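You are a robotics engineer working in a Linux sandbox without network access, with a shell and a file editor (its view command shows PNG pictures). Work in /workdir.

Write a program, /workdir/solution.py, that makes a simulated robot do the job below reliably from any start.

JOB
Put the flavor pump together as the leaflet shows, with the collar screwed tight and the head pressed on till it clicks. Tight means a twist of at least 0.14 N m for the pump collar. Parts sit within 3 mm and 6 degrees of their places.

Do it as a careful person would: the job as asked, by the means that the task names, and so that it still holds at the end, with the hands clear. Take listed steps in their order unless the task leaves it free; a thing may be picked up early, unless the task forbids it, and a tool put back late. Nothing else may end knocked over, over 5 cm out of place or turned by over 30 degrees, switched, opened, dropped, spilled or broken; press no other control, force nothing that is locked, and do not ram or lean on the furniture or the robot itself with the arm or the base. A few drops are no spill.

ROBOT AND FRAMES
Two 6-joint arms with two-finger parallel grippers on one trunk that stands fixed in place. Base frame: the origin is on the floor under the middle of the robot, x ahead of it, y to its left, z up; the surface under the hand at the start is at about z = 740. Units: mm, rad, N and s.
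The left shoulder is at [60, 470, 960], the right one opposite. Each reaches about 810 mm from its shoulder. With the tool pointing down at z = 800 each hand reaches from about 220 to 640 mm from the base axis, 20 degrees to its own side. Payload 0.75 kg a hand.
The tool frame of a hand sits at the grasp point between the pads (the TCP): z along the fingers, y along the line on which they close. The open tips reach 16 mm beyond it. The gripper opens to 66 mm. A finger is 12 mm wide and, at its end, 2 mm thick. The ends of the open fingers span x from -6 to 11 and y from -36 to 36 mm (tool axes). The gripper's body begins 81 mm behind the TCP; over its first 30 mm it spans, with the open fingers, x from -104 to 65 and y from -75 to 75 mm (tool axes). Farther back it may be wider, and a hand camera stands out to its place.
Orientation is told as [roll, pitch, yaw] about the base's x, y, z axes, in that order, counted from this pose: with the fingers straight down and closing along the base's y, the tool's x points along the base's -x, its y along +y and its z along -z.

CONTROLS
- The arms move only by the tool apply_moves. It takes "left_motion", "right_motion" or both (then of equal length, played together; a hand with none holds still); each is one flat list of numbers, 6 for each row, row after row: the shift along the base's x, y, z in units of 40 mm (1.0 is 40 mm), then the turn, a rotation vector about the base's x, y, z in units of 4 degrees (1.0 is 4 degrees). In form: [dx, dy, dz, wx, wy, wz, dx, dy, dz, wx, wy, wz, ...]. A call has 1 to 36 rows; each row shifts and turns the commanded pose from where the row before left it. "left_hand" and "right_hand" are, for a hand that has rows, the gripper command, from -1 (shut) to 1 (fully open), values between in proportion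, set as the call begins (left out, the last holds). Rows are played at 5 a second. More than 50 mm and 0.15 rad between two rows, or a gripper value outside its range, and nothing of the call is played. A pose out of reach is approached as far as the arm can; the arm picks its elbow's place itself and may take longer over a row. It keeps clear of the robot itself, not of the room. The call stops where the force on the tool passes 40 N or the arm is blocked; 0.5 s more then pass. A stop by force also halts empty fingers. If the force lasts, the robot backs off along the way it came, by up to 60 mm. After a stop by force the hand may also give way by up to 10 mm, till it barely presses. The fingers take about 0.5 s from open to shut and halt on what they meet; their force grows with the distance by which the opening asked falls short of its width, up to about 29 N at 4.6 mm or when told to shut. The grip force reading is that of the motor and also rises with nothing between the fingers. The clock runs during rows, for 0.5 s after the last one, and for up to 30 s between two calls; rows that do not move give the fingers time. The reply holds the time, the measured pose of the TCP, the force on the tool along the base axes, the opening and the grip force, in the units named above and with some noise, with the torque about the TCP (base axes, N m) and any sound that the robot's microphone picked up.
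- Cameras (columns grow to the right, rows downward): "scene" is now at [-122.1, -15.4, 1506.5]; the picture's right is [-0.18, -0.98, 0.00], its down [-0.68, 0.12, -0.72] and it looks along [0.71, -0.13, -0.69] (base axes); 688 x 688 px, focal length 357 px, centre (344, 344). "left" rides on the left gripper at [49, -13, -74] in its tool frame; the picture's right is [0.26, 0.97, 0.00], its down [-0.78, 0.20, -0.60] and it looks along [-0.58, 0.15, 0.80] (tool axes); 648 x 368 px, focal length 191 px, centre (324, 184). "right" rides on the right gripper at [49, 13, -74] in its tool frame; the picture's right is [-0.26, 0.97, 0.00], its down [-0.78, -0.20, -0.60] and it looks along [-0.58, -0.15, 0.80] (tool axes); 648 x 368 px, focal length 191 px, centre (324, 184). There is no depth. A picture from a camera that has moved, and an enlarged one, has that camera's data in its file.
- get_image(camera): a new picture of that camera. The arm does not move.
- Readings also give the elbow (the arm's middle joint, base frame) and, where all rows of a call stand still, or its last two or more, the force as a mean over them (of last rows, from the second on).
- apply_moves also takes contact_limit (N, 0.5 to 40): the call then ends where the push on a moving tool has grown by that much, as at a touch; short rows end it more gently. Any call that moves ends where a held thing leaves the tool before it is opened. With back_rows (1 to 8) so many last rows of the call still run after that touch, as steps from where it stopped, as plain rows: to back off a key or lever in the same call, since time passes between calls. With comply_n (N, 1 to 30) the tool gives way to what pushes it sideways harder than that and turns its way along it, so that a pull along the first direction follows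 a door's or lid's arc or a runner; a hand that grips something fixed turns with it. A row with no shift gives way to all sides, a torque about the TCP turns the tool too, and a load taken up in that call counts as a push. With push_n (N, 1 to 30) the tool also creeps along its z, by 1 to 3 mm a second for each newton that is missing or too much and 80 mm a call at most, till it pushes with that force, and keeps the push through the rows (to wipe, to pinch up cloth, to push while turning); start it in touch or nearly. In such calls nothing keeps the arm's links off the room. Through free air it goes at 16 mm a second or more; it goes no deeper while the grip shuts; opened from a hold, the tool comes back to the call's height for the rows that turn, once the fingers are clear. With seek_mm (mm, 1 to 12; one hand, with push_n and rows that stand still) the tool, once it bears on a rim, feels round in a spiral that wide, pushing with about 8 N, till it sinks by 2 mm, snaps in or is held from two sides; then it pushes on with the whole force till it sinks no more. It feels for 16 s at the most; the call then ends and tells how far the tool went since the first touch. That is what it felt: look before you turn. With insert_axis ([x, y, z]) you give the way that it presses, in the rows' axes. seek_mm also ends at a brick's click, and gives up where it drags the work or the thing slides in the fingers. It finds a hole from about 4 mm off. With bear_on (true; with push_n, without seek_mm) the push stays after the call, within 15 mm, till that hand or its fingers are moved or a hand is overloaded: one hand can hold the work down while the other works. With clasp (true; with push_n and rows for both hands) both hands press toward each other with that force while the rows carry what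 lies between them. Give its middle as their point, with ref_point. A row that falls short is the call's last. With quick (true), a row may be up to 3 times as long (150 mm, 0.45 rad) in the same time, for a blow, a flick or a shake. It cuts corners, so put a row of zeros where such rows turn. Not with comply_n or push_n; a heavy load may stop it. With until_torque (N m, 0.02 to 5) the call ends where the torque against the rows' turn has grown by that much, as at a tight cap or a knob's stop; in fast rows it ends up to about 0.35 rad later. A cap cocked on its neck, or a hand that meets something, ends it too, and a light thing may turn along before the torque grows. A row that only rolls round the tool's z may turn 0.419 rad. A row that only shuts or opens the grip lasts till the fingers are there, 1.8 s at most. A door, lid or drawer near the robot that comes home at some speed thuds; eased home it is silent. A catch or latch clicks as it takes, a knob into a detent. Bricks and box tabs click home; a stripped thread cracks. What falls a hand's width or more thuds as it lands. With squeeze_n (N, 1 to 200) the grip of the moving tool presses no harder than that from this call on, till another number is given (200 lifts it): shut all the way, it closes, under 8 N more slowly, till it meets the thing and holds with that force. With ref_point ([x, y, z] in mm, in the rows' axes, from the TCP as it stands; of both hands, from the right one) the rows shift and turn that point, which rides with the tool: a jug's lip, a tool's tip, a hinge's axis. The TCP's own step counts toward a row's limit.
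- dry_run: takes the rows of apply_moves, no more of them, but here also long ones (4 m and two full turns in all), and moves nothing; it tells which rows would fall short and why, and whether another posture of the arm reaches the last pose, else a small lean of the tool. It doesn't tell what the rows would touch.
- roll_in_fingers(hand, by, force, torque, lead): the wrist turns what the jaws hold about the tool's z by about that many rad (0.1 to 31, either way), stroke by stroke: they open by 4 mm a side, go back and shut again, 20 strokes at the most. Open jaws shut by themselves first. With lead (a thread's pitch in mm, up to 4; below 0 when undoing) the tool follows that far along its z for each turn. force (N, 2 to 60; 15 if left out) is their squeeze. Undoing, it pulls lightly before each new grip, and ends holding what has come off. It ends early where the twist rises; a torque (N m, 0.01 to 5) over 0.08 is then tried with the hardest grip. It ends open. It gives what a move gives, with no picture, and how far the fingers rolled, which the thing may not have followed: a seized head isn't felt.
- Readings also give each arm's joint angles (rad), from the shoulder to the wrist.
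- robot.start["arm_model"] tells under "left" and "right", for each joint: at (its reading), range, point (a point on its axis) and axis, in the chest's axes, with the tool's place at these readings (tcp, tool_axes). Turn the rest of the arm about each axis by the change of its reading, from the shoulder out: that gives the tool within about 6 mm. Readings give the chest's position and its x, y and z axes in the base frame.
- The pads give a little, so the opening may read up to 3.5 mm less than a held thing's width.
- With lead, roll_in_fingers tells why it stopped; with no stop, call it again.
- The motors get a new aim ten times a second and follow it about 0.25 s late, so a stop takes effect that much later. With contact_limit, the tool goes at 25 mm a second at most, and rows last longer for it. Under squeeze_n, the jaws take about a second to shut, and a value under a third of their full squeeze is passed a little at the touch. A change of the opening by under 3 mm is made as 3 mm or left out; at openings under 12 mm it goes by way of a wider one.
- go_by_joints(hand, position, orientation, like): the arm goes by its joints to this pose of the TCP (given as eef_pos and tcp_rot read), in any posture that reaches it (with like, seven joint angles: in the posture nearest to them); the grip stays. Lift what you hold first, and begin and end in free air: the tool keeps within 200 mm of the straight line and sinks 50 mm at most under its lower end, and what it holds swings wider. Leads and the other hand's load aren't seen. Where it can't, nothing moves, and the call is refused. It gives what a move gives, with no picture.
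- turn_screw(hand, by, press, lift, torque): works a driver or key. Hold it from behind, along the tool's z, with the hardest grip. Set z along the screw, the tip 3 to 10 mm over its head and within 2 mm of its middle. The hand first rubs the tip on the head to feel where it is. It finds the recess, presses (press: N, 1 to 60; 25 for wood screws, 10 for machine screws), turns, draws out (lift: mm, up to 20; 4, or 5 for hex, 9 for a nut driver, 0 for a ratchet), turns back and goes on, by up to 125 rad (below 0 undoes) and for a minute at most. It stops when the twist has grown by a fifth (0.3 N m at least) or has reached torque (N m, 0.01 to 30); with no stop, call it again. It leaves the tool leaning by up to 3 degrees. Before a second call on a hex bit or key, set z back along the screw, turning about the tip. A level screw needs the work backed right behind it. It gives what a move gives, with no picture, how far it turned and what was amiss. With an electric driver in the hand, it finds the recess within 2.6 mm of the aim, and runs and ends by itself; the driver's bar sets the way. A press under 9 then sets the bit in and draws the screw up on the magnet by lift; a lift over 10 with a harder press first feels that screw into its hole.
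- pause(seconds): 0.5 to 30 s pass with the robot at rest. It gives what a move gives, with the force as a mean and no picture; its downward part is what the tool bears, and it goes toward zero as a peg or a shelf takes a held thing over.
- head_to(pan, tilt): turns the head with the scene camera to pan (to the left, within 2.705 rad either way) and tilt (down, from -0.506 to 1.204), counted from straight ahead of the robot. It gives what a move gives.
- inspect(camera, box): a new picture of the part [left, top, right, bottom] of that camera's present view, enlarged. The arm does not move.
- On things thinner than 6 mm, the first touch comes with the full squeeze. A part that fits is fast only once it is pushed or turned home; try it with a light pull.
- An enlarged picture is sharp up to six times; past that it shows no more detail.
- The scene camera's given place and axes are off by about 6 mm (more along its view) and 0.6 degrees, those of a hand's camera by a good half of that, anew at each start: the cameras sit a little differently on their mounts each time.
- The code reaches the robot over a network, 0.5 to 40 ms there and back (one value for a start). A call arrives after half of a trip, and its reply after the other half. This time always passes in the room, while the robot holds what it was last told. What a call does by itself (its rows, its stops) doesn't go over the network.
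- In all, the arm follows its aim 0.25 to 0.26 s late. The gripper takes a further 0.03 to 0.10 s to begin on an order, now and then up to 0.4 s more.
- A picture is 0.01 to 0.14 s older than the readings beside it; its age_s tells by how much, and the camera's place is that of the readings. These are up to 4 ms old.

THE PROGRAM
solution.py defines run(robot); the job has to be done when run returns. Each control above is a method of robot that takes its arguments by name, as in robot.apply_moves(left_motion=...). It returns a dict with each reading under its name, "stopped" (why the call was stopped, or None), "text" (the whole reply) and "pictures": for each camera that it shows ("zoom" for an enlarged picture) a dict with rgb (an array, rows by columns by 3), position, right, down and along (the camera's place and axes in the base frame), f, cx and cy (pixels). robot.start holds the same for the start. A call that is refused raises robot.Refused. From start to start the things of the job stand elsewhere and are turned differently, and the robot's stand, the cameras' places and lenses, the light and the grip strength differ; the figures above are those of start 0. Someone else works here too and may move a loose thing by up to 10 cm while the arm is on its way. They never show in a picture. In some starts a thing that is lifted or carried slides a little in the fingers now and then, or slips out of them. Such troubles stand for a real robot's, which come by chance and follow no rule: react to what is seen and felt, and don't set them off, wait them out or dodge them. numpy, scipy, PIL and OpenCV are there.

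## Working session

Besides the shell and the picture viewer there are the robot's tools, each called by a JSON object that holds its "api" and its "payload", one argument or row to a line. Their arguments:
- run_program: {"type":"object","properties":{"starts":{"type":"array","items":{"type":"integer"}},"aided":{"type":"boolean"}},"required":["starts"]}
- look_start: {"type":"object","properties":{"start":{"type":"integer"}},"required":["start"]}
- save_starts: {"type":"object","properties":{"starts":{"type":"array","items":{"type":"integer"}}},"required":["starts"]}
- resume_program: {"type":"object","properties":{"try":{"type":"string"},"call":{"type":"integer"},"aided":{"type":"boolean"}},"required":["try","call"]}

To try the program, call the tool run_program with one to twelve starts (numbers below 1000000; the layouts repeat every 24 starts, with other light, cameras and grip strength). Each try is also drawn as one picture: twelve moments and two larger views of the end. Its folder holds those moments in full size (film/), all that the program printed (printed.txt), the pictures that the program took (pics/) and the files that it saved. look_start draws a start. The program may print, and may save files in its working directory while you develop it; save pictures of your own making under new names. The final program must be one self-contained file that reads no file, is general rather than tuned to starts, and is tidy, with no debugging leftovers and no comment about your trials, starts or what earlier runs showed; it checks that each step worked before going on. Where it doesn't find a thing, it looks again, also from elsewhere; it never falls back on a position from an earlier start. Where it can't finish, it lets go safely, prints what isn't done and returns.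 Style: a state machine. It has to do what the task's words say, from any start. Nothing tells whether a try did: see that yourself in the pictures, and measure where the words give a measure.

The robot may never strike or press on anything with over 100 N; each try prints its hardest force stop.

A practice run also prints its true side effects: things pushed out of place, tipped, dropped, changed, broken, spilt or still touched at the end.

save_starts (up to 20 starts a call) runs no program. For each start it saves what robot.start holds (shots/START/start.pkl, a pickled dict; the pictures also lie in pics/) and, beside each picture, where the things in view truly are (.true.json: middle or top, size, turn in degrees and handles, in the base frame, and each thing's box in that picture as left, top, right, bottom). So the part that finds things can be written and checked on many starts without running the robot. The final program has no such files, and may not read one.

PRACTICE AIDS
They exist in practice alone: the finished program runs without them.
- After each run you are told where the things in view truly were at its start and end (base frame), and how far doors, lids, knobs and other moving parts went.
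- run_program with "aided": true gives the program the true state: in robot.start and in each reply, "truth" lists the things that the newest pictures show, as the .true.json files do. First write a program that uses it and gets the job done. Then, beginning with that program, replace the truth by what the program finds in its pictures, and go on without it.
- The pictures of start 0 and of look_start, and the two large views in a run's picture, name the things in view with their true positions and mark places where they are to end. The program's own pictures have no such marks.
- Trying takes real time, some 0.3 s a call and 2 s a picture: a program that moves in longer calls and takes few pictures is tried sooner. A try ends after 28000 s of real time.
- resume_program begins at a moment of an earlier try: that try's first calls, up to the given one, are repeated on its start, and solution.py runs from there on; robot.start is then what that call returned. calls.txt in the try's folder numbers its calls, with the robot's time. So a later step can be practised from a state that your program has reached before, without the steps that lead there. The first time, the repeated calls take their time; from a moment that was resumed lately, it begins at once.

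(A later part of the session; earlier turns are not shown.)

```bash
cd /workdir/dev; cat scan.py world.py
```

```text
SPOT_STEP = 3.0


def spots_in(xs, ys):
    x, y = np.meshgrid(np.arange(*xs, SPOT_STEP), np.arange(*ys, SPOT_STEP))
    return np.dstack([x, y, np.full(x.shape, TABLE)])


def best_spot(spots, scores):
    return scores.max(), spots.reshape(-1, 3)[scores.argmax()]


def gather(picture, spots, images, points):
    """For each spot on the table, the mean of what the images hold where the points lie from that spot."""
    view = inv(picture.pose)
    lens = np.array([[picture.f, 0, picture.centre[0]], [0, picture.f, picture.centre[1]], [0, 0, 1]])
    return sum(cv2.warpPerspective(image, lens @ np.column_stack([view[:3, :2] * SPOT_STEP, seen]),
                                   spots.shape[1::-1], flags=cv2.WARP_INVERSE_MAP)
               for image, seen in zip(images, apply(view, points + spots[0, 0]))) / len(points)


def match(picture, edges, shape, attitude, spots, spacing):
    """For each spot, how well the outline of a shape that rests there lies on a picture's edges."""
    points, _, normals = picture.contour(shape, inv(picture.pose) @ shifted(attitude, spots.mean((0, 1))), spacing)
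    if len(points) < 8:
        return np.zeros(spots.shape[:2])
    every = len(points) // 70 + 1
    return gather(picture, spots, [edges[k] for k in directions(normals[::every])], apply(attitude, points[::every]))


class Overview:
    """A picture of the table, made ready to be searched for things. xs, ys: the part that it is to cover."""

    def __init__(self, picture, xs, ys, piece=1000):
        self.picture, self.view, self.spots = picture, inv(picture.pose), spots_in(xs, ys)
        self.pieces = [((x, min(x + piece, xs[1])), (y, min(y + piece, ys[1])))
                       for x in np.arange(*xs, piece) for y in np.arange(*ys, piece)]
        self.open = (picture.blocked == 0).astype(np.float32)
        self.edges = [m * self.open for m in picture.edge_maps(2.0)]
        tones, shown = (gather(picture, self.spots, [image], np.zeros((1, 3))) for image in (picture.tone, self.open))
        self.tint = picture.tone - (np.median(tones[shown > 0], axis=0) if shown.any() else 0)

    def colour(self, thing):
        mean, spread = np.float32(thing.tint)
        return self.open / (1 + (((self.tint - mean) / spread) ** 2).sum(2) / 3)

    def search(self, thing, attitudes, obstacles=(), pieces=None):
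        """For each piece, the free spot and the attitude that suit the thing's outline and colour best."""
        colours = [self.colour(thing) ** 2] * len(thing.shape.inside)
        for piece in pieces or self.pieces:
            spots, best = spots_in(*piece), (0.0, None)
            free = np.ones(spots.shape[:2])
            for shape, place in obstacles:
                free *= shape.distance(apply(inv(place), spots + UP * 8)) > 3
            for attitude in attitudes:
                scores = free * match(self.picture, self.edges, thing.shape, attitude, spots, 6)
                scores *= np.sqrt(gather(self.picture, spots, colours, apply(attitude, thing.shape.inside)))
                score, spot = best_spot(spots, scores)
                if score > best[0]:
                    best = score, shifted(attitude, spot)
            yield best

    def settle(self, thing, place):
        """The pose, slid and turned on the table till the outline fits best, and how well it fits."""
        def moved(x):
            return pose(place[:3, 3] + [x[0], x[1], 0], about(2, x[2]) @ place[:3, :3])

        x, _, shares = fit(lambda x: [(self.picture, thing.shape, self.view @ moved(x))], [4, 4, 0.08], widths=(3, 2, 1.3, 1.0))
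        return moved(x), np.nan_to_num(shares[0])

    def patches(self, thing, earlier, known):
        """Patches of a thing's colour and size, beside the known things and new since an earlier view if there is one."""
        picture, radius = self.picture, thing.shape.radius
        likely = self.colour(thing)
        if earlier:
            change = cv2.GaussianBlur(picture.tone - earlier.picture.tone, (0, 0), 1.0) * [1, 2.5, 2.5]
            likely *= np.clip(np.linalg.norm(change, axis=2) / 0.08 - 0.7, 0, 1)
        for other in known:
            cv2.fillConvexPoly(likely, picture.hull(apply(self.view, other.skin())), 0)
        scores = cv2.GaussianBlur(gather(picture, self.spots, [likely], UP[None] * 20), (0, 0), 0.3 * radius / SPOT_STEP)
        for _ in range(4):
            score, spot = best_spot(self.spots, scores)
            yield score, spot + UP * 20
            scores *= np.linalg.norm(self.spots - spot, axis=2) > radius + 15


def pick_out(overviews, thing, attitudes, obstacles=(), pieces=None):
    """The best match of a thing in some overviews: its rating, which is over 1 for a true one, and its pose."""
    found = [(*best, view) for view in overviews for best in view.search(thing, attitudes, obstacles, pieces)]
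    best = (0.0, None)
    for score, place, view in sorted(found, key=itemgetter(0), reverse=True)[:3]:
        if score > 0.1:
            place, share = view.settle(thing, place)
            best = max(best, (np.sqrt(score * share) / (0.8 * thing.likeness), place), key=itemgetter(0))
    return best


def confirm(overviews, thing, place, reach=9):
    """The like, for a thing that is thought to be at about this pose."""
    x, y = place[:2, 3]
    piece = ((x - reach, x + reach + 1), (y - reach, y + reach + 1))
    return pick_out(overviews, thing, [shifted(place, [-x, -y, -TABLE])], pieces=[piece])


def suspects(overviews, earlier, thing, known):
    """The points at which a lost thing may be, the likeliest first."""
    found = [patch for view, before in zip_longest(overviews, earlier) for patch in view.patches(thing, before, known)]
    points = []
    for score, point in sorted(found, key=itemgetter(0), reverse=True):
        if score > 0.18 and all(np.linalg.norm(point - other) > 30 for other in points):
            points.append(point)
    return points[:4]


def sift(pictures, thing, spots, levels):
    """The poses, in any attitude and on any of the levels, whose outlines suit several pictures of one place best."""
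    maps = []
    for picture in pictures:
        slack = 0.6 * max(thing.shape.radius / 16, 1.5) * picture.f / np.linalg.norm(picture.pose[:3, 3] - spots.mean((0, 1)))
        disc = cv2.getStructuringElement(cv2.MORPH_ELLIPSE, (2 * int(slack) + 1,) * 2)
        maps.append([np.where(picture.blocked, np.float32(0.25), cv2.GaussianBlur(cv2.dilate(m, disc), (0, 0), slack))
                     for m in picture.edge_maps(2.0)])
    found = []
    for rest, level in product(thing.tumbles(), levels):
        attitude = shifted(rest, UP * level)
        score, spot = best_spot(spots, sum(match(p, m, thing.shape, attitude, spots, 14) for p, m in zip(pictures, maps)))
        found.append((score, shifted(attitude, spot)))
    return [place for _, place in sorted(found, key=itemgetter(0), reverse=True)[:16]]
def lattice(corners, step):
    """Points through the hull of some corners, about step apart."""
    corners = np.array(corners, float)
    t = np.linspace(0, 1, 40)[:, None, None, None]
    points = (corners[:, None] * t + corners[None] * (1 - t)).reshape(-1, 3)
    return np.vstack([corners, points[np.unique(np.round(points / step), axis=0, return_index=True)[1]]])


def box(xs, ys, zs):
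    return [(x, y, z) for x in xs for y in ys for z in zs]


HAND_BOXES = [box((30, 68), (-32, 32), (-62, -105)), box((-35, 35), (-75, 75), (-81, -111)),
              box((-104, 38), (-40, 40), (-105, -200))]
HAND_POINTS = np.vstack([lattice(b, 22) for b in HAND_BOXES])
FINGER_POINTS = np.vstack([lattice(Fingers.HULLS[0], 7), lattice(Fingers.HULLS[1], 14)])
HAND = Shape([Loft([(10, -81), (10, 17)], core=(18, 52)), Loft([(20, -230), (20, -62)], core=(66, 55), at=(-18, 0, 0))])


def hand_points(gap):
    return np.vstack([*Fingers(gap).spread(FINGER_POINTS), HAND_POINTS])


def at_rest(shape, axes):
    """The pose in which a shape that is turned like axes touches the ground, with its middle over the origin."""
    return pose([*-(axes @ shape.middle)[:2], -(shape.skin @ axes[2]).min()], axes)


def stands(place):
    return bool(place[2, 2] > 0.97)


class Thing:
    """A thing of the job. Its pose is in the room or, while it is held, in its holder's tool frame; None if unknown.

    symmetry: the turn after which it is the same again, 0 if it is round. likeness: the least share of its
    outline that shows in a picture. base: the thing that it sits on, None for the table. home: where it last
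    rested before it was lost. seen: the scene's views while it was there.
    """

    def __init__(self, name, shape, tint, grips=(), symmetry=0.0, likeness=0.5, reversible=False):
        self.name, self.shape, self.tint, self.grips = name, shape, tint, grips
        self.symmetry, self.likeness, self.reversible = symmetry, likeness, reversible
        self.pose = self.base = self.holder = self.grip = self.home = None
        self.pivot, self.seen = np.eye(4), []

    def place(self):
        return self.pose if self.holder is None else self.holder.tool() @ self.pose

    def skin(self):
        return apply(self.place(), self.shape.skin)

    def lose(self):
        """Forgets where a part is. The stand and the block keep their poses, which their riders go by."""
        if self.grips and self.pose is not None:
            self.home = self.home if self.holder else self.pose
            self.pose = self.base = self.holder = None

    def period(self, place):
        """The turn about the plumb line after which it is the same again, at a pose."""
        return self.symmetry if abs(place[2, 2]) > 0.99 else 2 * np.pi

    def attitudes(self, rest, step):
        """The pose rest in all its turns about the plumb line."""
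        return [spun(yaw) @ rest for yaw in np.arange(0, max(self.period(rest) - 1e-6, 1e-6), step)]

    def tumbles(self):
        """Poses on the ground in all attitudes, about 15 degrees apart. A reversible thing has its top up or near."""
        step = np.pi / 12
        turns = [about(2, heading) @ about(1, lean) @ about(2, roll) for lean in np.arange(1 if self.shape is BALL else 13) * step
                 for heading in np.linspace(0, 2 * np.pi, max(round(24 * np.sin(lean)), 1), endpoint=False)
                 for roll in np.arange(0, max(self.symmetry - 1e-6, 1e-6), step)]
        return [at_rest(self.shape, axes) for axes in turns if not self.reversible or axes[:, 2] @ [-0.2, 0, 1] > -0.01]


class Grip:
    """The fingers close on width at height on a part's axis, which crosses the pads at depth along them.

    A low grip is taken with the fingertips on the surface that the part rests on. steepest: the hand's greatest
    lean there, in degrees. use: whether the grip serves a part that stands, one that has fallen over, or both.
    """

    def __init__(self, height, width, depth, low=False, squeeze=200, steepest=70, use=("standing", "fallen")):
        self.height, self.width, self.point = height, width, np.array([2.0, 0, depth])
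        self.low, self.squeeze, self.steepest, self.use = low, squeeze, steepest, use
        self.opening = min(width + 14, 66)

    def tool(self, spin, tilt):
        return pose(UP * self.height, tool_axes(spin, tilt)) @ pose(-self.point)


def clearance(points, obstacles, floor=TABLE):
    """Each point's distance from the table, the leaflet behind the work and the obstacles."""
    room = np.minimum(points[:, 2] - floor, 720 + 0.25 * (points[:, 2] - TABLE) - points[:, 0])
    for shape, place in obstacles:
        near = np.linalg.norm(points - apply(place, shape.middle), axis=1) < shape.radius + 40
        if near.any():
            room[near] = np.minimum(room[near], shape.distance(apply(inv(place), points[near])))
    return np.minimum(room, 40)


def buried(points, obstacles):
    """Whether some of the points lie well inside the table or the obstacles."""
    return points[:, 2].min() < TABLE - 6 or any(shape.holds(apply(inv(place), points), 5).any() for shape, place in obstacles)


def strain(arm, q):
    """How badly a posture suits fine work; infinite where the arm can't take it."""
    if q is None or q[2] < 0.62 or q[4] < 0.25 or (np.abs(q - arm.kin.limits.mean(1)) > np.ptp(arm.kin.limits, axis=1) / 2 - 0.12).any():
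        return np.inf
    stretch = 1 / np.sin(min(q[2] - arm.kin.crook, np.pi / 2)) - 1
    return (stretch / 0.25) ** 2 + (max(0.55 - q[4], 0) / 0.15) ** 2 + (q[3] / 1.3) ** 4 + (q[5] / 2.0) ** 4


def route(arm, goal, points, obstacles, margin=18.0):
    """Joint postures to goal that keep the hand's points clear: straight if it can be, else over the top."""
    start = arm.joints()

    def room(q):
        return clearance(apply(arm.tool(q), points), obstacles).min()

    def raised(q, height):
        up = arm.solve(shifted(arm.tool(q), UP * min(height, 60)))
        up, left = (q, height) if up is None or up[2] < 0.6 or up[4] < 0.22 else (up, max(height - 60, 0))
        return [up, up - [0, left / 600, 0, 0, 0, 0]]

    def spaced(corners):
        for a, b in zip(corners, corners[1:]):
            count = int(np.abs(b - a).max() / 0.04) + 1
            yield from (a + (b - a) * (k + 1) / count for k in range(count))

    ends = [(arm.tool(q)[:3, 3], room(q)) for q in (start, goal)]
    best, most = None, -np.inf
    for first, last in ((0, 0), (40, 0), (0, 40), (40, 40), (90, 30), (30, 90), (90, 90), (160, 60), (60, 160), (170, 170), (260, 260)):
        path = list(spaced([start, *raised(start, first), *raised(goal, last)[::-1], goal]))
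        spare = np.inf
        for q in path:
            place = arm.tool(q)[:3, 3]
            need = min(margin, *(have - 2 + 0.25 * np.hypot(*(place - end)[:2]) for end, have in ends))
            spare = min(spare, room(q) - need)
            if spare < min(most, 0):
                break
        if spare >= 0:
            return path
        if spare > most:
            best, most = path, spare
    return best if most > -margin / 2 else None


SPINS = np.radians(np.arange(-180, 180, 10))
TILTS = np.radians(np.arange(-175, 181, 5))
FORWARD = (TILTS > np.radians(7)) & (TILTS < np.radians(72))
RELAY = 5
SIGHT_LINE = np.linspace(RIGHT_MOUNT[:3, 3] * [1, 0, 1], [12, 0, -12], 9)


def lean_of(tool):
    return np.degrees(np.arccos(np.clip(-tool[2, 2], -1, 1)))


def hold_cost(arm, grip, tool, obstacles, rise=50):
    """How badly it suits an arm to come down to the pose tool with its fingers a little open."""
    cost = strain(arm, arm.solve(tool)) if lean_of(tool) < 80 else np.inf
    if cost < 30:
        cost = max(cost, strain(arm, arm.solve(shifted(tool, UP * rise))))
    if cost < 30:
        points = hand_points(grip.opening)
        grace = (12 if grip.low else 7) * np.clip((points[:, 2] + 30) / 40, 0, 1)
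        room = min((clearance(apply(shifted(tool, UP * up), points), obstacles) + grace).min() for up in (0, 20, 40))
        if room > 5:
            sight = min(clearance(apply(shifted(tool, UP * up), SIGHT_LINE), obstacles, floor=0).min() for up in (0, 20))
            return cost + (max(16 - room, 0) / 4) ** 2 + (np.clip(12 - sight, 0, 12) / 4) ** 2
    return np.inf


def hold_costs(arm, part, place, grip, obstacles, tilts, steepest, rise):
    """The cost of holding a part at place, by tilt and spin of the hand in the part's frame."""
    costs = np.full((len(TILTS), len(SPINS)), np.inf)
    for i, j in product(np.flatnonzero(tilts), range(len(SPINS))):
        local = grip.tool(SPINS[j], TILTS[i])
        tool = place @ local
        if lean_of(tool) < steepest + 1 and abs(tool[2, 1]) < 0.15:
            cost = hold_cost(arm, grip, tool, obstacles, rise)
            if np.isfinite(cost) and part.shape.distance(apply(local, hand_points(grip.opening))).min() > 1.5:
                costs[i, j] = cost + 1.6 * (lean_of(tool) / steepest) ** 2
    return costs


def free_spots(part, obstacles, fallen):
    """Poses on the table, near both arms, in which a part can be stood or, if fallen is set, also laid."""
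    axes = part.place()[:3, :3]
    laid = at_rest(part.shape, about(1, np.pi / 2) @ about(2, np.arctan2(axes[2, 1], -axes[2, 0])))
    standing = part.attitudes(np.eye(4), np.pi / 2) * (part.shape is not BARREL)
    lying = part.attitudes(laid, np.pi / 6) * fallen
    spots = [shifted(attitude, [x, y, TABLE]) for attitude, x, y in
             [*product(standing, (340, 400, 460), range(-180, 181, 60)), *product(lying, (330, 400), range(-240, 241, 120))]]
    return [spot for spot in spots if clearance(apply(spot, part.shape.skin), obstacles, floor=0).min() > 20]


class Plan:
    """One way to carry a part to goal: the tool's pose in the part's frame as it takes it and as it leaves it."""

    def __init__(self, cost, arm, grip, take, leave, goal):
        self.cost, self.arm, self.grip, self.take, self.leave, self.goal = cost, arm, grip, take, leave, goal


class Planner:
    """Finds a way to carry a part to a goal, by way of spots on the table where one grip won't do.

    A hold is an arm, a grip, a tilt and a spin. Holds that are the same to the part are of one kind.
    """

    def __init__(self, arms, part, obstacles):
        self.arms, self.part, self.obstacles = arms, part, obstacles
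        self.fallen = not stands(part.pose)
        arm, grip, tilt, spin = np.indices((len(arms), len(part.grips), len(TILTS), len(SPINS)))
        keys = arm, grip, tilt * (part.shape is not BALL), spin % max(round(part.symmetry / (SPINS[1] - SPINS[0])), 1)
        self.kinds = np.ravel_multi_index(keys, [key.max() + 1 for key in keys])

    def holds(self, place, rise=50, last=False):
        """The cost of each hold at place. The last place, and all places of a part that stands, take a forward tilt."""
        tilts = FORWARD | (self.fallen and not last)
        costs = np.full(self.kinds.shape, np.inf)
        for (a, arm), (g, grip) in product(enumerate(self.arms), enumerate(self.part.grips)):
            if ("fallen" if self.fallen else "standing") in grip.use or stands(place) and self.fallen:
                steepest = 70 if last else grip.steepest
                costs[a, g] = g / 2 + hold_costs(arm, self.part, place, grip, self.obstacles, tilts, steepest, rise)
        return costs

    def by_kind(self, costs):
        least = np.full(self.kinds.max() + 1, np.inf)
        np.minimum.at(least, self.kinds, costs)
        return least

    def leg(self, takes, leaves, goal):
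        total = self.by_kind(takes) + self.by_kind(leaves)
        take, leave = (np.unravel_index(np.where(self.kinds == total.argmin(), costs, np.inf).argmin(), costs.shape)
                       for costs in (takes, leaves))
        grip = self.part.grips[take[1]]
        return Plan(total.min(), self.arms[take[0]], grip, *(grip.tool(SPINS[h[3]], TILTS[h[2]]) for h in (take, leave)), goal)

    def first_leg(self, goal, rise):
        """The way straight to goal or, where that is awkward, to a spot from which it goes on more easily."""
        takes, leaves = self.holds(self.part.pose), self.holds(goal, rise, last=True)
        best = self.leg(takes, leaves, goal)
        spots = free_spots(self.part, self.obstacles, self.fallen) if best.cost > 14 else []
        if spots:
            holds = [self.holds(spot) for spot in spots]
            kinds = np.array([self.by_kind(costs) for costs in holds])
            legs = np.array([(kinds + row).min(1) for row in kinds])
            onward = (kinds + self.by_kind(leaves)).min(1)
            for _ in range(2):
                onward = np.minimum(onward, np.maximum(legs, onward).min(1) + RELAY)
            totals = np.maximum((kinds + self.by_kind(takes)).min(1), onward) + RELAY + 0.01 * onward
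            if totals.min() < best.cost:
                best = self.leg(takes, holds[totals.argmin()], spots[totals.argmin()])
        if not np.isfinite(best.cost):
            raise Setback(f"no hand can take the {self.part.name} to its place")
        return best


def plan_swing(arms, part, grip, obstacles):
    """The arm, the tilt and the range of spins with which a part is best turned where it sits."""
    options = []
    for arm in arms:
        costs = hold_costs(arm, part, part.pose, grip, obstacles, FORWARD, 70, 10)
        for t, first, count in product(np.flatnonzero(FORWARD), range(len(SPINS)), (3, 4, 5, 6)):
            worst = costs[t].take(range(first, first + count + 1), mode="wrap").max()
            options.append((worst + TILTS[t] + 20 / count, arm, TILTS[t], SPINS[first] + np.radians([10 * count, 0])))
    cost, *swing = min(options, key=lambda option: option[0])
    SAY("  swing", swing[0].side, cost, np.degrees(swing[1]), np.degrees(swing[2]))
    if not np.isfinite(cost):
        raise Setback(f"no hand can turn the {part.name}")
    return swing
```

```bash
cd /workdir/dev; cat cell.py
```

```text
WORK_X = (230, 720)
WORK_YS = ((-470, -150), (-160, 100), (90, 380))
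STAND_VIEWS = ((0.0, 0.38, 60, 925), (0.7, 0.52, 70, 925), (-0.6, 0.56, 80, 925), (0.1, 0.7, 150, 935))


def heading_to(arm, point):
    way = point - arm.kin.shoulder
    return np.arctan2(way[1], way[0])


class Cell:
    """The robot with its cameras and what it knows of the things."""

    def __init__(self, robot):
        self.link = Link(robot)
        self.arms = [Arm(self.link, "left"), Arm(self.link, "right")]
        self.cameras = {arm: HandCamera(self.link, arm) for arm in self.arms}
        self.scene = SceneCamera(self.link)
        self.stand = Thing("stand", STAND, GREY, symmetry=2 * np.pi)
        self.block = Thing("drying block", BLOCK, BROWN, symmetry=np.pi)
        standing, fallen = ["standing"], ["fallen"]
        self.collar = Thing("collar", COLLAR, BLACK, [Grip(22, 45, 4), Grip(17, 45, 9, use=fallen)])
        self.head = Thing("head", HEAD, BLACK, [Grip(24, 34, 4)], 2 * np.pi)
        self.ring = Thing("dose ring", RING, RED, [Grip(8, 22, 12, low=True)], reversible=True)
        self.jar = Thing("jar", JAR, CLEAR, [Grip(99, 36, 8), Grip(55, 56, 4, use=fallen)], np.pi / 2, 0.3)
        self.cup = Thing("cup", CUP, STEEL, [Grip(40, 46, 4, squeeze=10), Grip(26, 43.5, 6, squeeze=10, use=fallen)], likeness=0.47)
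        self.barrel = Thing("barrel", BARREL, WHITE, [Grip(105.5, 25, 11)], likeness=0.35)
        self.ball = Thing("ball", BALL, STEEL, [Grip(6, 12, 14.5, low=True, steepest=30)], likeness=0.3)
        self.spring = Thing("spring", SPRING, STEEL, [Grip(30, 17.6, 6, use=standing), Grip(28, 17.6, 12, low=True, use=fallen)],
                            likeness=0.2, reversible=True)
        self.plunger = Thing("plunger", PLUNGER, WHITE, [Grip(52, 10, 5, use=standing), Grip(64, 10, 5, use=standing),
                                                         Grip(50, 10, 13.5, low=True, use=fallen)])
        self.things = [self.stand, self.block, self.collar, self.head, self.ring, self.jar, self.cup,
                       self.barrel, self.ball, self.spring, self.plunger]
        self.wells = {self.barrel: pose([-70, 0, 6]), self.spring: pose([-20, 0, 22]),
                      self.plunger: pose([25, 0, 23]), self.ball: pose([70, 0, 30])}
        for part in self.wells:
            part.base = self.block

    def other(self, arm):
        return self.arms[1 - self.arms.index(arm)]

    def load(self, arm):
        return next((thing for thing in self.things if thing.holder is arm), None)

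    def riders(self, base):
        return [thing for thing in self.things if thing.base is base]

    def obstacles(self, *without):
        return [(t.shape, t.pose) for t in self.things if t.pose is not None and t.holder is None and t not in without]

    def note(self, thing, place):
        """Takes down a thing's pose; what sits on it goes along."""
        for rider in self.riders(thing):
            self.note(rider, place @ (self.wells[rider] if thing is self.block else inv(thing.pose) @ rider.pose))
        thing.pose = place

    # Moving about

    def bulk(self, arm):
        """Points of a hand and of what it holds, in the tool's frame."""
        part = self.load(arm)
        return np.vstack([hand_points(arm.gap()), *([apply(part.pose, part.shape.skin)] if part else [])])

    def room(self, arm, tool):
        return clearance(apply(tool, self.bulk(arm)), self.obstacles()).min()

    def travel(self, arm, tool):
        goal = arm.solve(tool)
        path = None if goal is None else route(arm, goal, self.bulk(arm), self.obstacles() + [(HAND, self.other(arm).tool())])
        if path is None:
            raise Setback(f"the {arm.side} arm found no free way")
        if not arm.follow(path):
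            raise Setback(f"the {arm.side} arm was stopped")

    def lifted(self, arm, tool, room):
        """The pose tool, raised as far as it takes to give the hand that much room."""
        return next((t for t in (shifted(tool, UP * up) for up in range(0, 150, 6)) if self.room(arm, t) >= room), tool)

    def rest(self, *arms):
        for arm in arms:
            side = np.sign(arm.kin.shoulder[1])
            tool = pose([370, 400 * side, 1030], tool_axes(-0.2 * side, 0.25))
            if np.linalg.norm(arm.tool()[:3, 3] - tool[:3, 3]) > 50:
                self.travel(arm, tool)

    def station(self, arm, options, obstacles):
        """Takes an empty hand to the best of some (cost, tool pose) and opens it; False if none will do."""
        rated, points = [(np.inf, None)], hand_points(66)
        for cost, tool in options:
            room = clearance(apply(tool, points), self.obstacles() + obstacles).min()
            cost += 0.3 * strain(arm, arm.solve(tool)) + (max(40 - room, 0) / 8) ** 2
            rated.append((cost if room > 18 else np.inf, tool))
        cost, tool = min(rated, key=lambda option: option[0])
        if np.isfinite(cost) and np.abs(between(arm.tool(), tool) / np.repeat([25, 0.15], 3)).max() > 1:
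            self.travel(arm, tool)
        if np.isfinite(cost) and arm.gap() < 60:
            arm.grip(66)
        return np.isfinite(cost)

    def eye_at(self, arm, eye, axes):
        return pose(eye - axes @ self.cameras[arm].mount[:3, 3], axes)

    def watch(self, arm, target, busy):
        """Sets a hand up to look at the point target from the side, across the other hand's pose busy."""
        options = []
        for swing, distance in product(np.radians([0, -15, 15, -30, 30, -45, 45]), (190, 220, 250, 290)):
            heading = heading_to(arm, target) + swing
            across = np.cos(heading - np.arctan2(busy[1, 2], busy[0, 2]))
            eye = target - distance * (about(2, heading) @ about(1, 0.52))[:, 0]
            options.append((distance / 60 + 6 * across ** 2, self.eye_at(arm, eye, tool_axes(heading, 0.6))))
        return self.station(arm, options, [(HAND, shifted(busy, UP * up)) for up in (0, 60)])

    def peer(self, arm, target):
        """Sets a hand's camera straight over the point target, to look down past the fingers."""
        camera, options = self.cameras[arm], []
        fingers = np.vstack(Fingers(66).spread(FINGER_POINTS)) - camera.mount[:3, 3]
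        for swing, tilt, roll, height in product((-0.4, 0, 0.4), np.arange(0.4, 1.2, 0.15), np.arange(-3, 3.1, 0.25), (135, 160)):
            axes = tool_axes(heading_to(arm, target) + swing, tilt) @ about(2, roll)
            tool = self.eye_at(arm, target + UP * height, axes)
            if np.hypot(*(fingers @ axes.T)[:, :2].T).min() > 12 and camera.takes_in(tool, target):
                options.append((tilt, tool))
        return self.station(arm, options, [(HAND, self.other(arm).tool())])

    def circle(self, arm, target, swing):
        """Sets a hand up to look down at the point target, from as near to the bearing swing as it can."""
        options = []
        for share, tilt, distance in product((1, 0.7, 0.4, 0.1), (0.3, 0.45, 0.6, 0.75), (230, 260, 300)):
            heading = heading_to(arm, target) + swing * share
            eye = target - distance * tool_axes(heading, tilt + 0.15)[:, 2]
            options.append((distance / 60 - 6 * share + 4 * abs(tilt - 0.6), self.eye_at(arm, eye, tool_axes(heading, tilt))))
        return self.station(arm, options, [(HAND, self.other(arm).tool())])

    def overlook(self, arm, tool, target):
        """Takes a hand to near the pose tool, drawn back or leaning less till the point target is well in view."""
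        camera, options = self.cameras[arm], []
        back = -unit((tool @ camera.mount)[:3, 2] * [1, 1, 0])
        for away, up, nod in product((0, 35, 70, 105), (25, 50, 80), (0, 0.15, 0.3, 0.45)):
            drawn = shifted(tool, back * away + UP * up) @ pose(np.zeros(3), about(1, nod))
            if camera.takes_in(drawn, target):
                options.append((abs(away - 30) / 30 + up / 30 + nod / 0.15, drawn))
        return self.station(arm, options, [(HAND, self.other(arm).tool())])

    # Looking

    def shoot(self, arm, points, margin=1.15):
        """A picture from a hand, with what the other hand hides masked out."""
        for a in self.arms:
            a.park()
        picture = self.cameras[arm].shoot(points, margin)
        picture.arm, picture.tools = arm, {a: a.tool() for a in self.arms}
        other = self.other(arm)
        frame = inv(picture.pose) @ picture.tools[other]
        if frame[2, 3] > 70:
            Fingers(other.gap()).block(picture, frame, 2.5)
        return picture

    def scene_views(self):
        self.rest(*self.arms)
        return [Overview(self.scene.shoot(np.array(box(WORK_X, np.add(ys, (-70, 70)), (TABLE, TABLE + 60))), 1.0), WORK_X, ys)
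                for ys in WORK_YS]

    def hand_views(self):
        """The table once more, from the hands that are free."""
        views = []
        for arm in self.arms:
            side = np.sign(arm.kin.shoulder[1])
            for x, y in ((230, 90), (330, 300), (400, 80)) if self.load(arm) is None else ():
                self.travel(arm, pose([x, y * side, 1060], tool_axes(-0.3 * side, 0.1)))
                views.append(Overview(self.shoot(arm, None), (x + 20, x + 320), (y * side - 180, y * side + 180), 120))
            self.rest(arm)
        return views

    def search(self, thing, views):
        """Looks all over the table for a thing that stands."""
        rating, place = pick_out(views, thing, thing.attitudes(np.eye(4), np.radians(5)), self.obstacles(thing, *self.riders(thing)))
        RATINGS.append((thing.name, "search", rating))
        if rating > 1 and thing is self.block:
            place = max((place, place @ spun(np.pi)), key=lambda p: sum(
                confirm(views, part, p @ self.wells[part])[0] for part in self.riders(thing) if part.tint is WHITE))
        if rating > 1:
            SAY("  found", thing.name, rating, place[:3, 3], np.degrees(yaw_of(place))) if thing.pose is not None or thing.home is not None else None
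            self.note(thing, place)
        return rating > 1

    def make_out(self, part, pictures, point):
        """Finds a part near a point, in any attitude, in some pictures from one hand; False if it isn't there."""
        radius, obstacles, found = part.shape.radius, self.obstacles(), [(0.0, None)]
        raised = clearance(point[None], self.obstacles(*self.things[2:]), floor=0)[0] < 35
        levels = np.linspace(0, 33, int(130 / radius) + 1) if raised else [0]
        spots = spots_in(*(point[:2, None] + np.array([-1, 1]) * (25 + radius / 2)))
        doubt = [4, 4, 4] + [0.12 if free else 1e-6 for free in (part is not self.ball, part is not self.ball, part.symmetry)]
        part.pivot = pose(part.shape.middle)
        for start in [part.home, *sift(pictures, part, spots, levels)]:
            part.pose = start
            for _ in range(2):
                part.pose, shares = self.refine(pictures, {part: doubt}, pictures[0].arm)[part]
            counts = [len(picture.outline(part.shape, inv(picture.pose) @ part.pose)[0]) for picture in pictures]
            if np.median(np.nan_to_num(shares)) > max(part.likeness, 0.35) and (start is part.home or not buried(part.skin(), obstacles)):
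                found.append((np.nansum((shares - 0.2) * counts), part.pose))
        part.pose = max(found, key=itemgetter(0))[1]
        DEV(self, part, pictures, point, found)
        return part.pose is not None

    def seek(self, part, views, earlier):
        """Looks closely wherever a lost part may have come to rest."""
        known = [t for t in self.things if t.pose is not None and (t.grips or not earlier)]
        for point in suspects(views, earlier, part, known) + [apply(part.home, part.shape.middle)]:
            arm = min((a for a in self.arms if not self.load(a)), key=lambda a: np.linalg.norm(a.kin.shoulder - point))
            self.rest(self.other(arm))
            region = point + np.array(box((-1, 1), (-1, 1), (0,))) * (25 + part.shape.radius)
            pictures = [self.shoot(arm, region, 1.0) for swing in (-0.9, 0, 0.9) if self.circle(arm, point, swing)]
            if len(pictures) > 1 and self.make_out(part, pictures, point):
                return True
        return False

    def find(self, thing, views, earlier=()):
        return thing.home is not None and self.seek(thing, views, earlier) or self.search(thing, views)

    def survey(self, things, needed):
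        """Checks that the things are where they were, and else looks for them; for those needed, also from the hands.

        Returns the needed things that are missing.
        """
        views = self.scene_views()
        missing = [thing for thing in things if thing.pose is None or confirm(views, thing, thing.pose)[0] < 1]
        RATINGS.extend((thing.name, "confirm", confirm(views, thing, thing.pose)[0]) for thing in things if thing.pose is not None)
        for thing in missing:
            thing.lose()
        missing = [thing for thing in missing if not self.find(thing, views, thing.seen) and thing in needed]
        for thing in self.things:
            if thing.pose is not None and thing.holder is None:
                thing.seen = views
        views = self.hand_views() if missing else []
        return [thing for thing in missing if not self.find(thing, views)]

    def frames(self, picture, view, things, poses):
        for thing, place in zip(things, poses):
            if thing.holder is None:
                yield view @ place
            elif thing.holder is picture.arm:
                yield inv(self.cameras[picture.arm].mount) @ place
            else:
                yield view @ picture.tools[thing.holder] @ place

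    def refine(self, pictures, spreads, lead, guesses=()):
        """Fits things to pictures, in the frame of the arm lead. spreads: each thing's doubt round its pivot.

        guesses: further places to start the first thing from. Returns for each thing its fitted pose and how well its outline fits each picture.
        """
        things = list(spreads)
        rest = [t for t in self.things if t.pose is not None and t not in things and not t.shape.clear]
        moved = [np.linalg.norm((p.tools[lead] - pictures[-1].tools[lead])[:3, 3]) if p.arm is lead else 200 for p in pictures]
        doubts = [np.repeat([0.25 + distance / 160, 0.0015 + distance / 6e4], 3) for distance in moved]
        spread = np.concatenate(list(spreads.values()) + doubts)
        fixed = [list(zip([t.shape for t in rest], self.frames(p, inv(p.pose), rest, [t.pose for t in rest]))) for p in pictures]

        def poses(x):
            return [t.pose @ t.pivot @ nudge(x[6 * k:6 * k + 6]) @ inv(t.pivot) for k, t in enumerate(things)]

        def sightings(x):
            found, places = [], poses(x)
            for k, picture in enumerate(pictures, len(things)):
                frames = list(self.frames(picture, inv(picture.pose @ nudge(x[6 * k:6 * k + 6])), things, places))
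                for thing, frame in zip(things, frames):
                    screens = [(t.shape, f) for t, f in zip(things, frames) if t is not thing and not t.shape.clear]
                    found.append((picture, thing.shape, frame, screens + fixed[k - len(things)]))
            return found

        def merit(result):
            return np.nan_to_num(result[2]).sum() - 0.002 * np.sum((result[0] / spread) ** 2)

        starts = [np.pad(guess, (0, len(spread) - 6)) for guess in [np.zeros(6), *guesses]]
        starts = starts[:1] + [catch(sightings, spread, start) for start in starts]
        x, _, shares = max((fit(sightings, spread, start, (5, 3, 2, 1.3, 1.0)) for start in starts), key=merit)
        SHOW(things, sightings(x), shares, x)
        return dict(zip(things, zip(poses(x), shares.reshape(len(pictures), len(things)).T)))

    def study(self, thing, arm, doubt, earlier=()):
        """Takes the pose of a thing at rest from a new picture and earlier ones of the same hand."""
        picture = self.shoot(arm, thing.skin(), 1.2 + 2.5 * doubt / thing.shape.radius)
        thing.pivot = pose(thing.shape.middle, thing.pose[:3, :3].T)
        spread = [doubt, doubt, 2, 0.01, 0.01, 0.06 if thing.period(thing.pose) else 1e-6]
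        place, shares = self.refine([*earlier, picture], {thing: spread}, arm)[thing]
        if not shares[-1] > thing.likeness:
            thing.lose()
            raise Setback(f"the {thing.name} isn't where it was")
        axes = about(2, yaw_of(place @ inv(thing.pose))) @ thing.pose[:3, :3]
        self.note(thing, pose(apply(place, thing.shape.middle) - axes @ thing.shape.middle, axes))
        return picture

    def in_barrel(self, part):
        """Looks down the barrel for the ball or the spring, whose steel stands out from its white."""
        barrel, mouth = self.barrel, UP * 110
        for arm in sorted(self.arms, key=lambda a: np.linalg.norm(a.kin.shoulder - barrel.pose[:3, 3])):
            self.rest(self.other(arm))
            if self.peer(arm, apply(barrel.pose, mouth)):
                break
        picture = self.shoot(arm, apply(barrel.pose, mouth + box((-22, 22), (-22, 22), (0,))))
        barrel.pivot = pose(mouth)
        place, shares = self.refine([picture], {barrel: [3, 3, 1.5, 0.01, 0.01, 1e-6]}, arm)[barrel]

        def brightness(rings):
            points = np.vstack([BALL.solids[0].rim(radius, z, 0.3 * radius)[0] for radius, z in rings])
            return picture.sample(picture.pixels(apply(inv(picture.pose) @ place, points))[None])[0, :, 0]

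        rings = [(1, 44), (2.5, 44), (4, 44)] if part is self.ball else [(8, 60), (8, 70), (8, 80), (8, 88)]
        steel = np.mean(np.abs(brightness(rings) - np.median(brightness([(15, 97)]))) > 0.23)
        SAY("  steel", steel)
        return shares[0] > barrel.likeness and steel > 0.3

    def calibrate(self):
        """Finds how the cameras sit and how the joints' readings are off, from views of the stand."""
        views, first, stand = [], self.stand.pose, self.stand.pose
        for arm in self.arms:
            camera, pictures = self.cameras[arm], []
            for swing, tilt, back, height in STAND_VIEWS:
                axes = tool_axes(heading_to(arm, first[:3, 3]) + swing, tilt)
                tools = [pose([*first[:2, 3] - d * unit(axes[:2, 2]), height], axes) for d in range(back, back + 150, 10)]
                self.travel(arm, next((t for t in tools if strain(arm, arm.solve(t)) < 12), tools[-1]))
                pictures.append(camera.shoot(mask=False))
            self.rest(arm)
            camera.find_mount(pictures)
            for picture in pictures:
                tool, covariance, share = resect(picture, arm.tool(picture.joints), camera.mount, stand)
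                RATINGS.append(("stand", "resect", share))
                if share > self.stand.likeness:
                    views.append((arm, picture.joints, inv(stand) @ tool, covariance))
                    stand, misses = find_offsets(self.arms, views, stand)
        scene = self.scene_views()
        rating, seen = confirm(scene, self.stand, first)
        SAY("  calibrated", len(views), misses if views else None, stand[:2, 3] - first[:2, 3], rating)
        if len(views) < 7 or misses.max() > 3.5 or rating < 1:
            raise Setback("the views of the stand don't agree")
        self.scene.pose = stand @ inv(seen) @ self.scene.pose
        pictures = [view.picture for view in scene]
        x = fit(lambda x: [(p, STAND, inv(self.scene.pose @ nudge(x)) @ stand) for p in pictures], [6, 6, 12, 0.008, 0.008, 0.008])[0]
        self.scene.pose, self.stand.pose = self.scene.pose @ nudge(x), stand

    # Handling

    def approach(self, part, arm, local):
        """Brings the open hand over a part, looking on the way. local: the tool's pose in the part's frame."""
        tool = part.pose @ local
        over = part.skin()[:, 2].max() + 20 - tool[2, 3]
        if not self.overlook(arm, shifted(tool, UP * over), np.append(apply(part.pose, part.shape.middle)[:2], part.skin()[:, 2].min())):
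            raise Setback(f"the {arm.side} hand can't look at the {part.name}")
        if part.base is self.block:
            self.study(self.block, arm, 6)
        picture = self.study(part, arm, 1.5 if part.base is self.block else 6)
        self.travel(arm, self.lifted(arm, shifted(part.pose @ local, UP * over - unit(tool[:3, 2] * [1, 1, 0]) * 10), 6))
        self.study(part, arm, 2, [picture])
        return over

    def take(self, part, plan):
        """Closes the fingers on a part, without lifting it."""
        arm, grip, point = plan.arm, plan.grip, plan.grip.point
        over = self.approach(part, arm, plan.take)
        tool = part.pose @ plan.take
        arm.grip(grip.opening)
        arm.settle(shifted(tool, UP * over), point, 1.5, 4)
        arm.slide(shifted(tool, UP * 8), contact_limit=12)
        arm.settle(shifted(tool, UP * 8), point, 0.7, 3)
        arm.sink(shifted(tool, UP * (-6 if grip.low else 1)), point, steer=20, force=3.5)
        before = arm.miss(tool, point)
        if before[2] < -6:
            raise Setback(f"the fingers didn't get down round the {part.name}")
        gap = arm.grip(0, squeeze_n=grip.squeeze)
        SAY("  gripped", before[:3], gap)
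        if not -4.5 < gap - grip.width < 9:
            raise Setback(f"the fingers missed the {part.name}")
        held = inv(arm.tool()) @ tool @ inv(plan.leave)
        held[1, 3] -= apply(held, UP * grip.height)[1]
        part.holder, part.grip, part.base, part.home, part.pose = arm, grip, None, part.pose, held

    def holds(self, part):
        return part.holder.gap() > part.grip.width - 7

    def in_hand(self, part, wide):
        """The doubt about a held part's pose, and poses to try: it may slide along the pads and turn about their normal."""
        if not self.holds(part):
            raise Setback(f"the {part.name} has slipped out of the fingers")
        part.pivot = pose(UP * part.grip.height, about(2, np.arctan2(-part.pose[1, 0], part.pose[1, 1])))
        if not wide or part is self.ball:
            return [1.5, 0.4, 1.5, 0.01, 0.04, 0.025], []
        guesses = [(0, 0, -7, 0, 0, 0), (0, 0, -14, 0, 0, 0)] + [(0, 0, z, 0, b, 0) for z in (0, -9) for b in (-0.15, 0.15)]
        return [4, 0.5, 6, 0.012, 0.12, 0.05], guesses + [(0, 0, 0, 0, 0, c) for c in (-0.07, 0.07) if part.symmetry]

    def let_go(self, arm, opening):
        part = self.load(arm)
        if part:
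            part.pose, part.holder = part.place(), None
        arm.grip(opening)
        arm.slide(shifted(arm.tool(), UP * 25 - arm.tool()[:3, 2] * 20))

    def suit(self, part, goal):
        """Picks, among a held part's like turns, the one that its arm leaves best at goal; returns the cost."""
        arm = part.holder
        turns = np.arange(0, 2 * np.pi - 1e-6, part.symmetry or np.radians(10))
        costs = [hold_cost(arm, part.grip, goal @ inv(part.pose @ spun(a)), self.obstacles()) for a in turns]
        part.pose = part.pose @ spun(turns[np.argmin(costs)])
        return min(costs)
```

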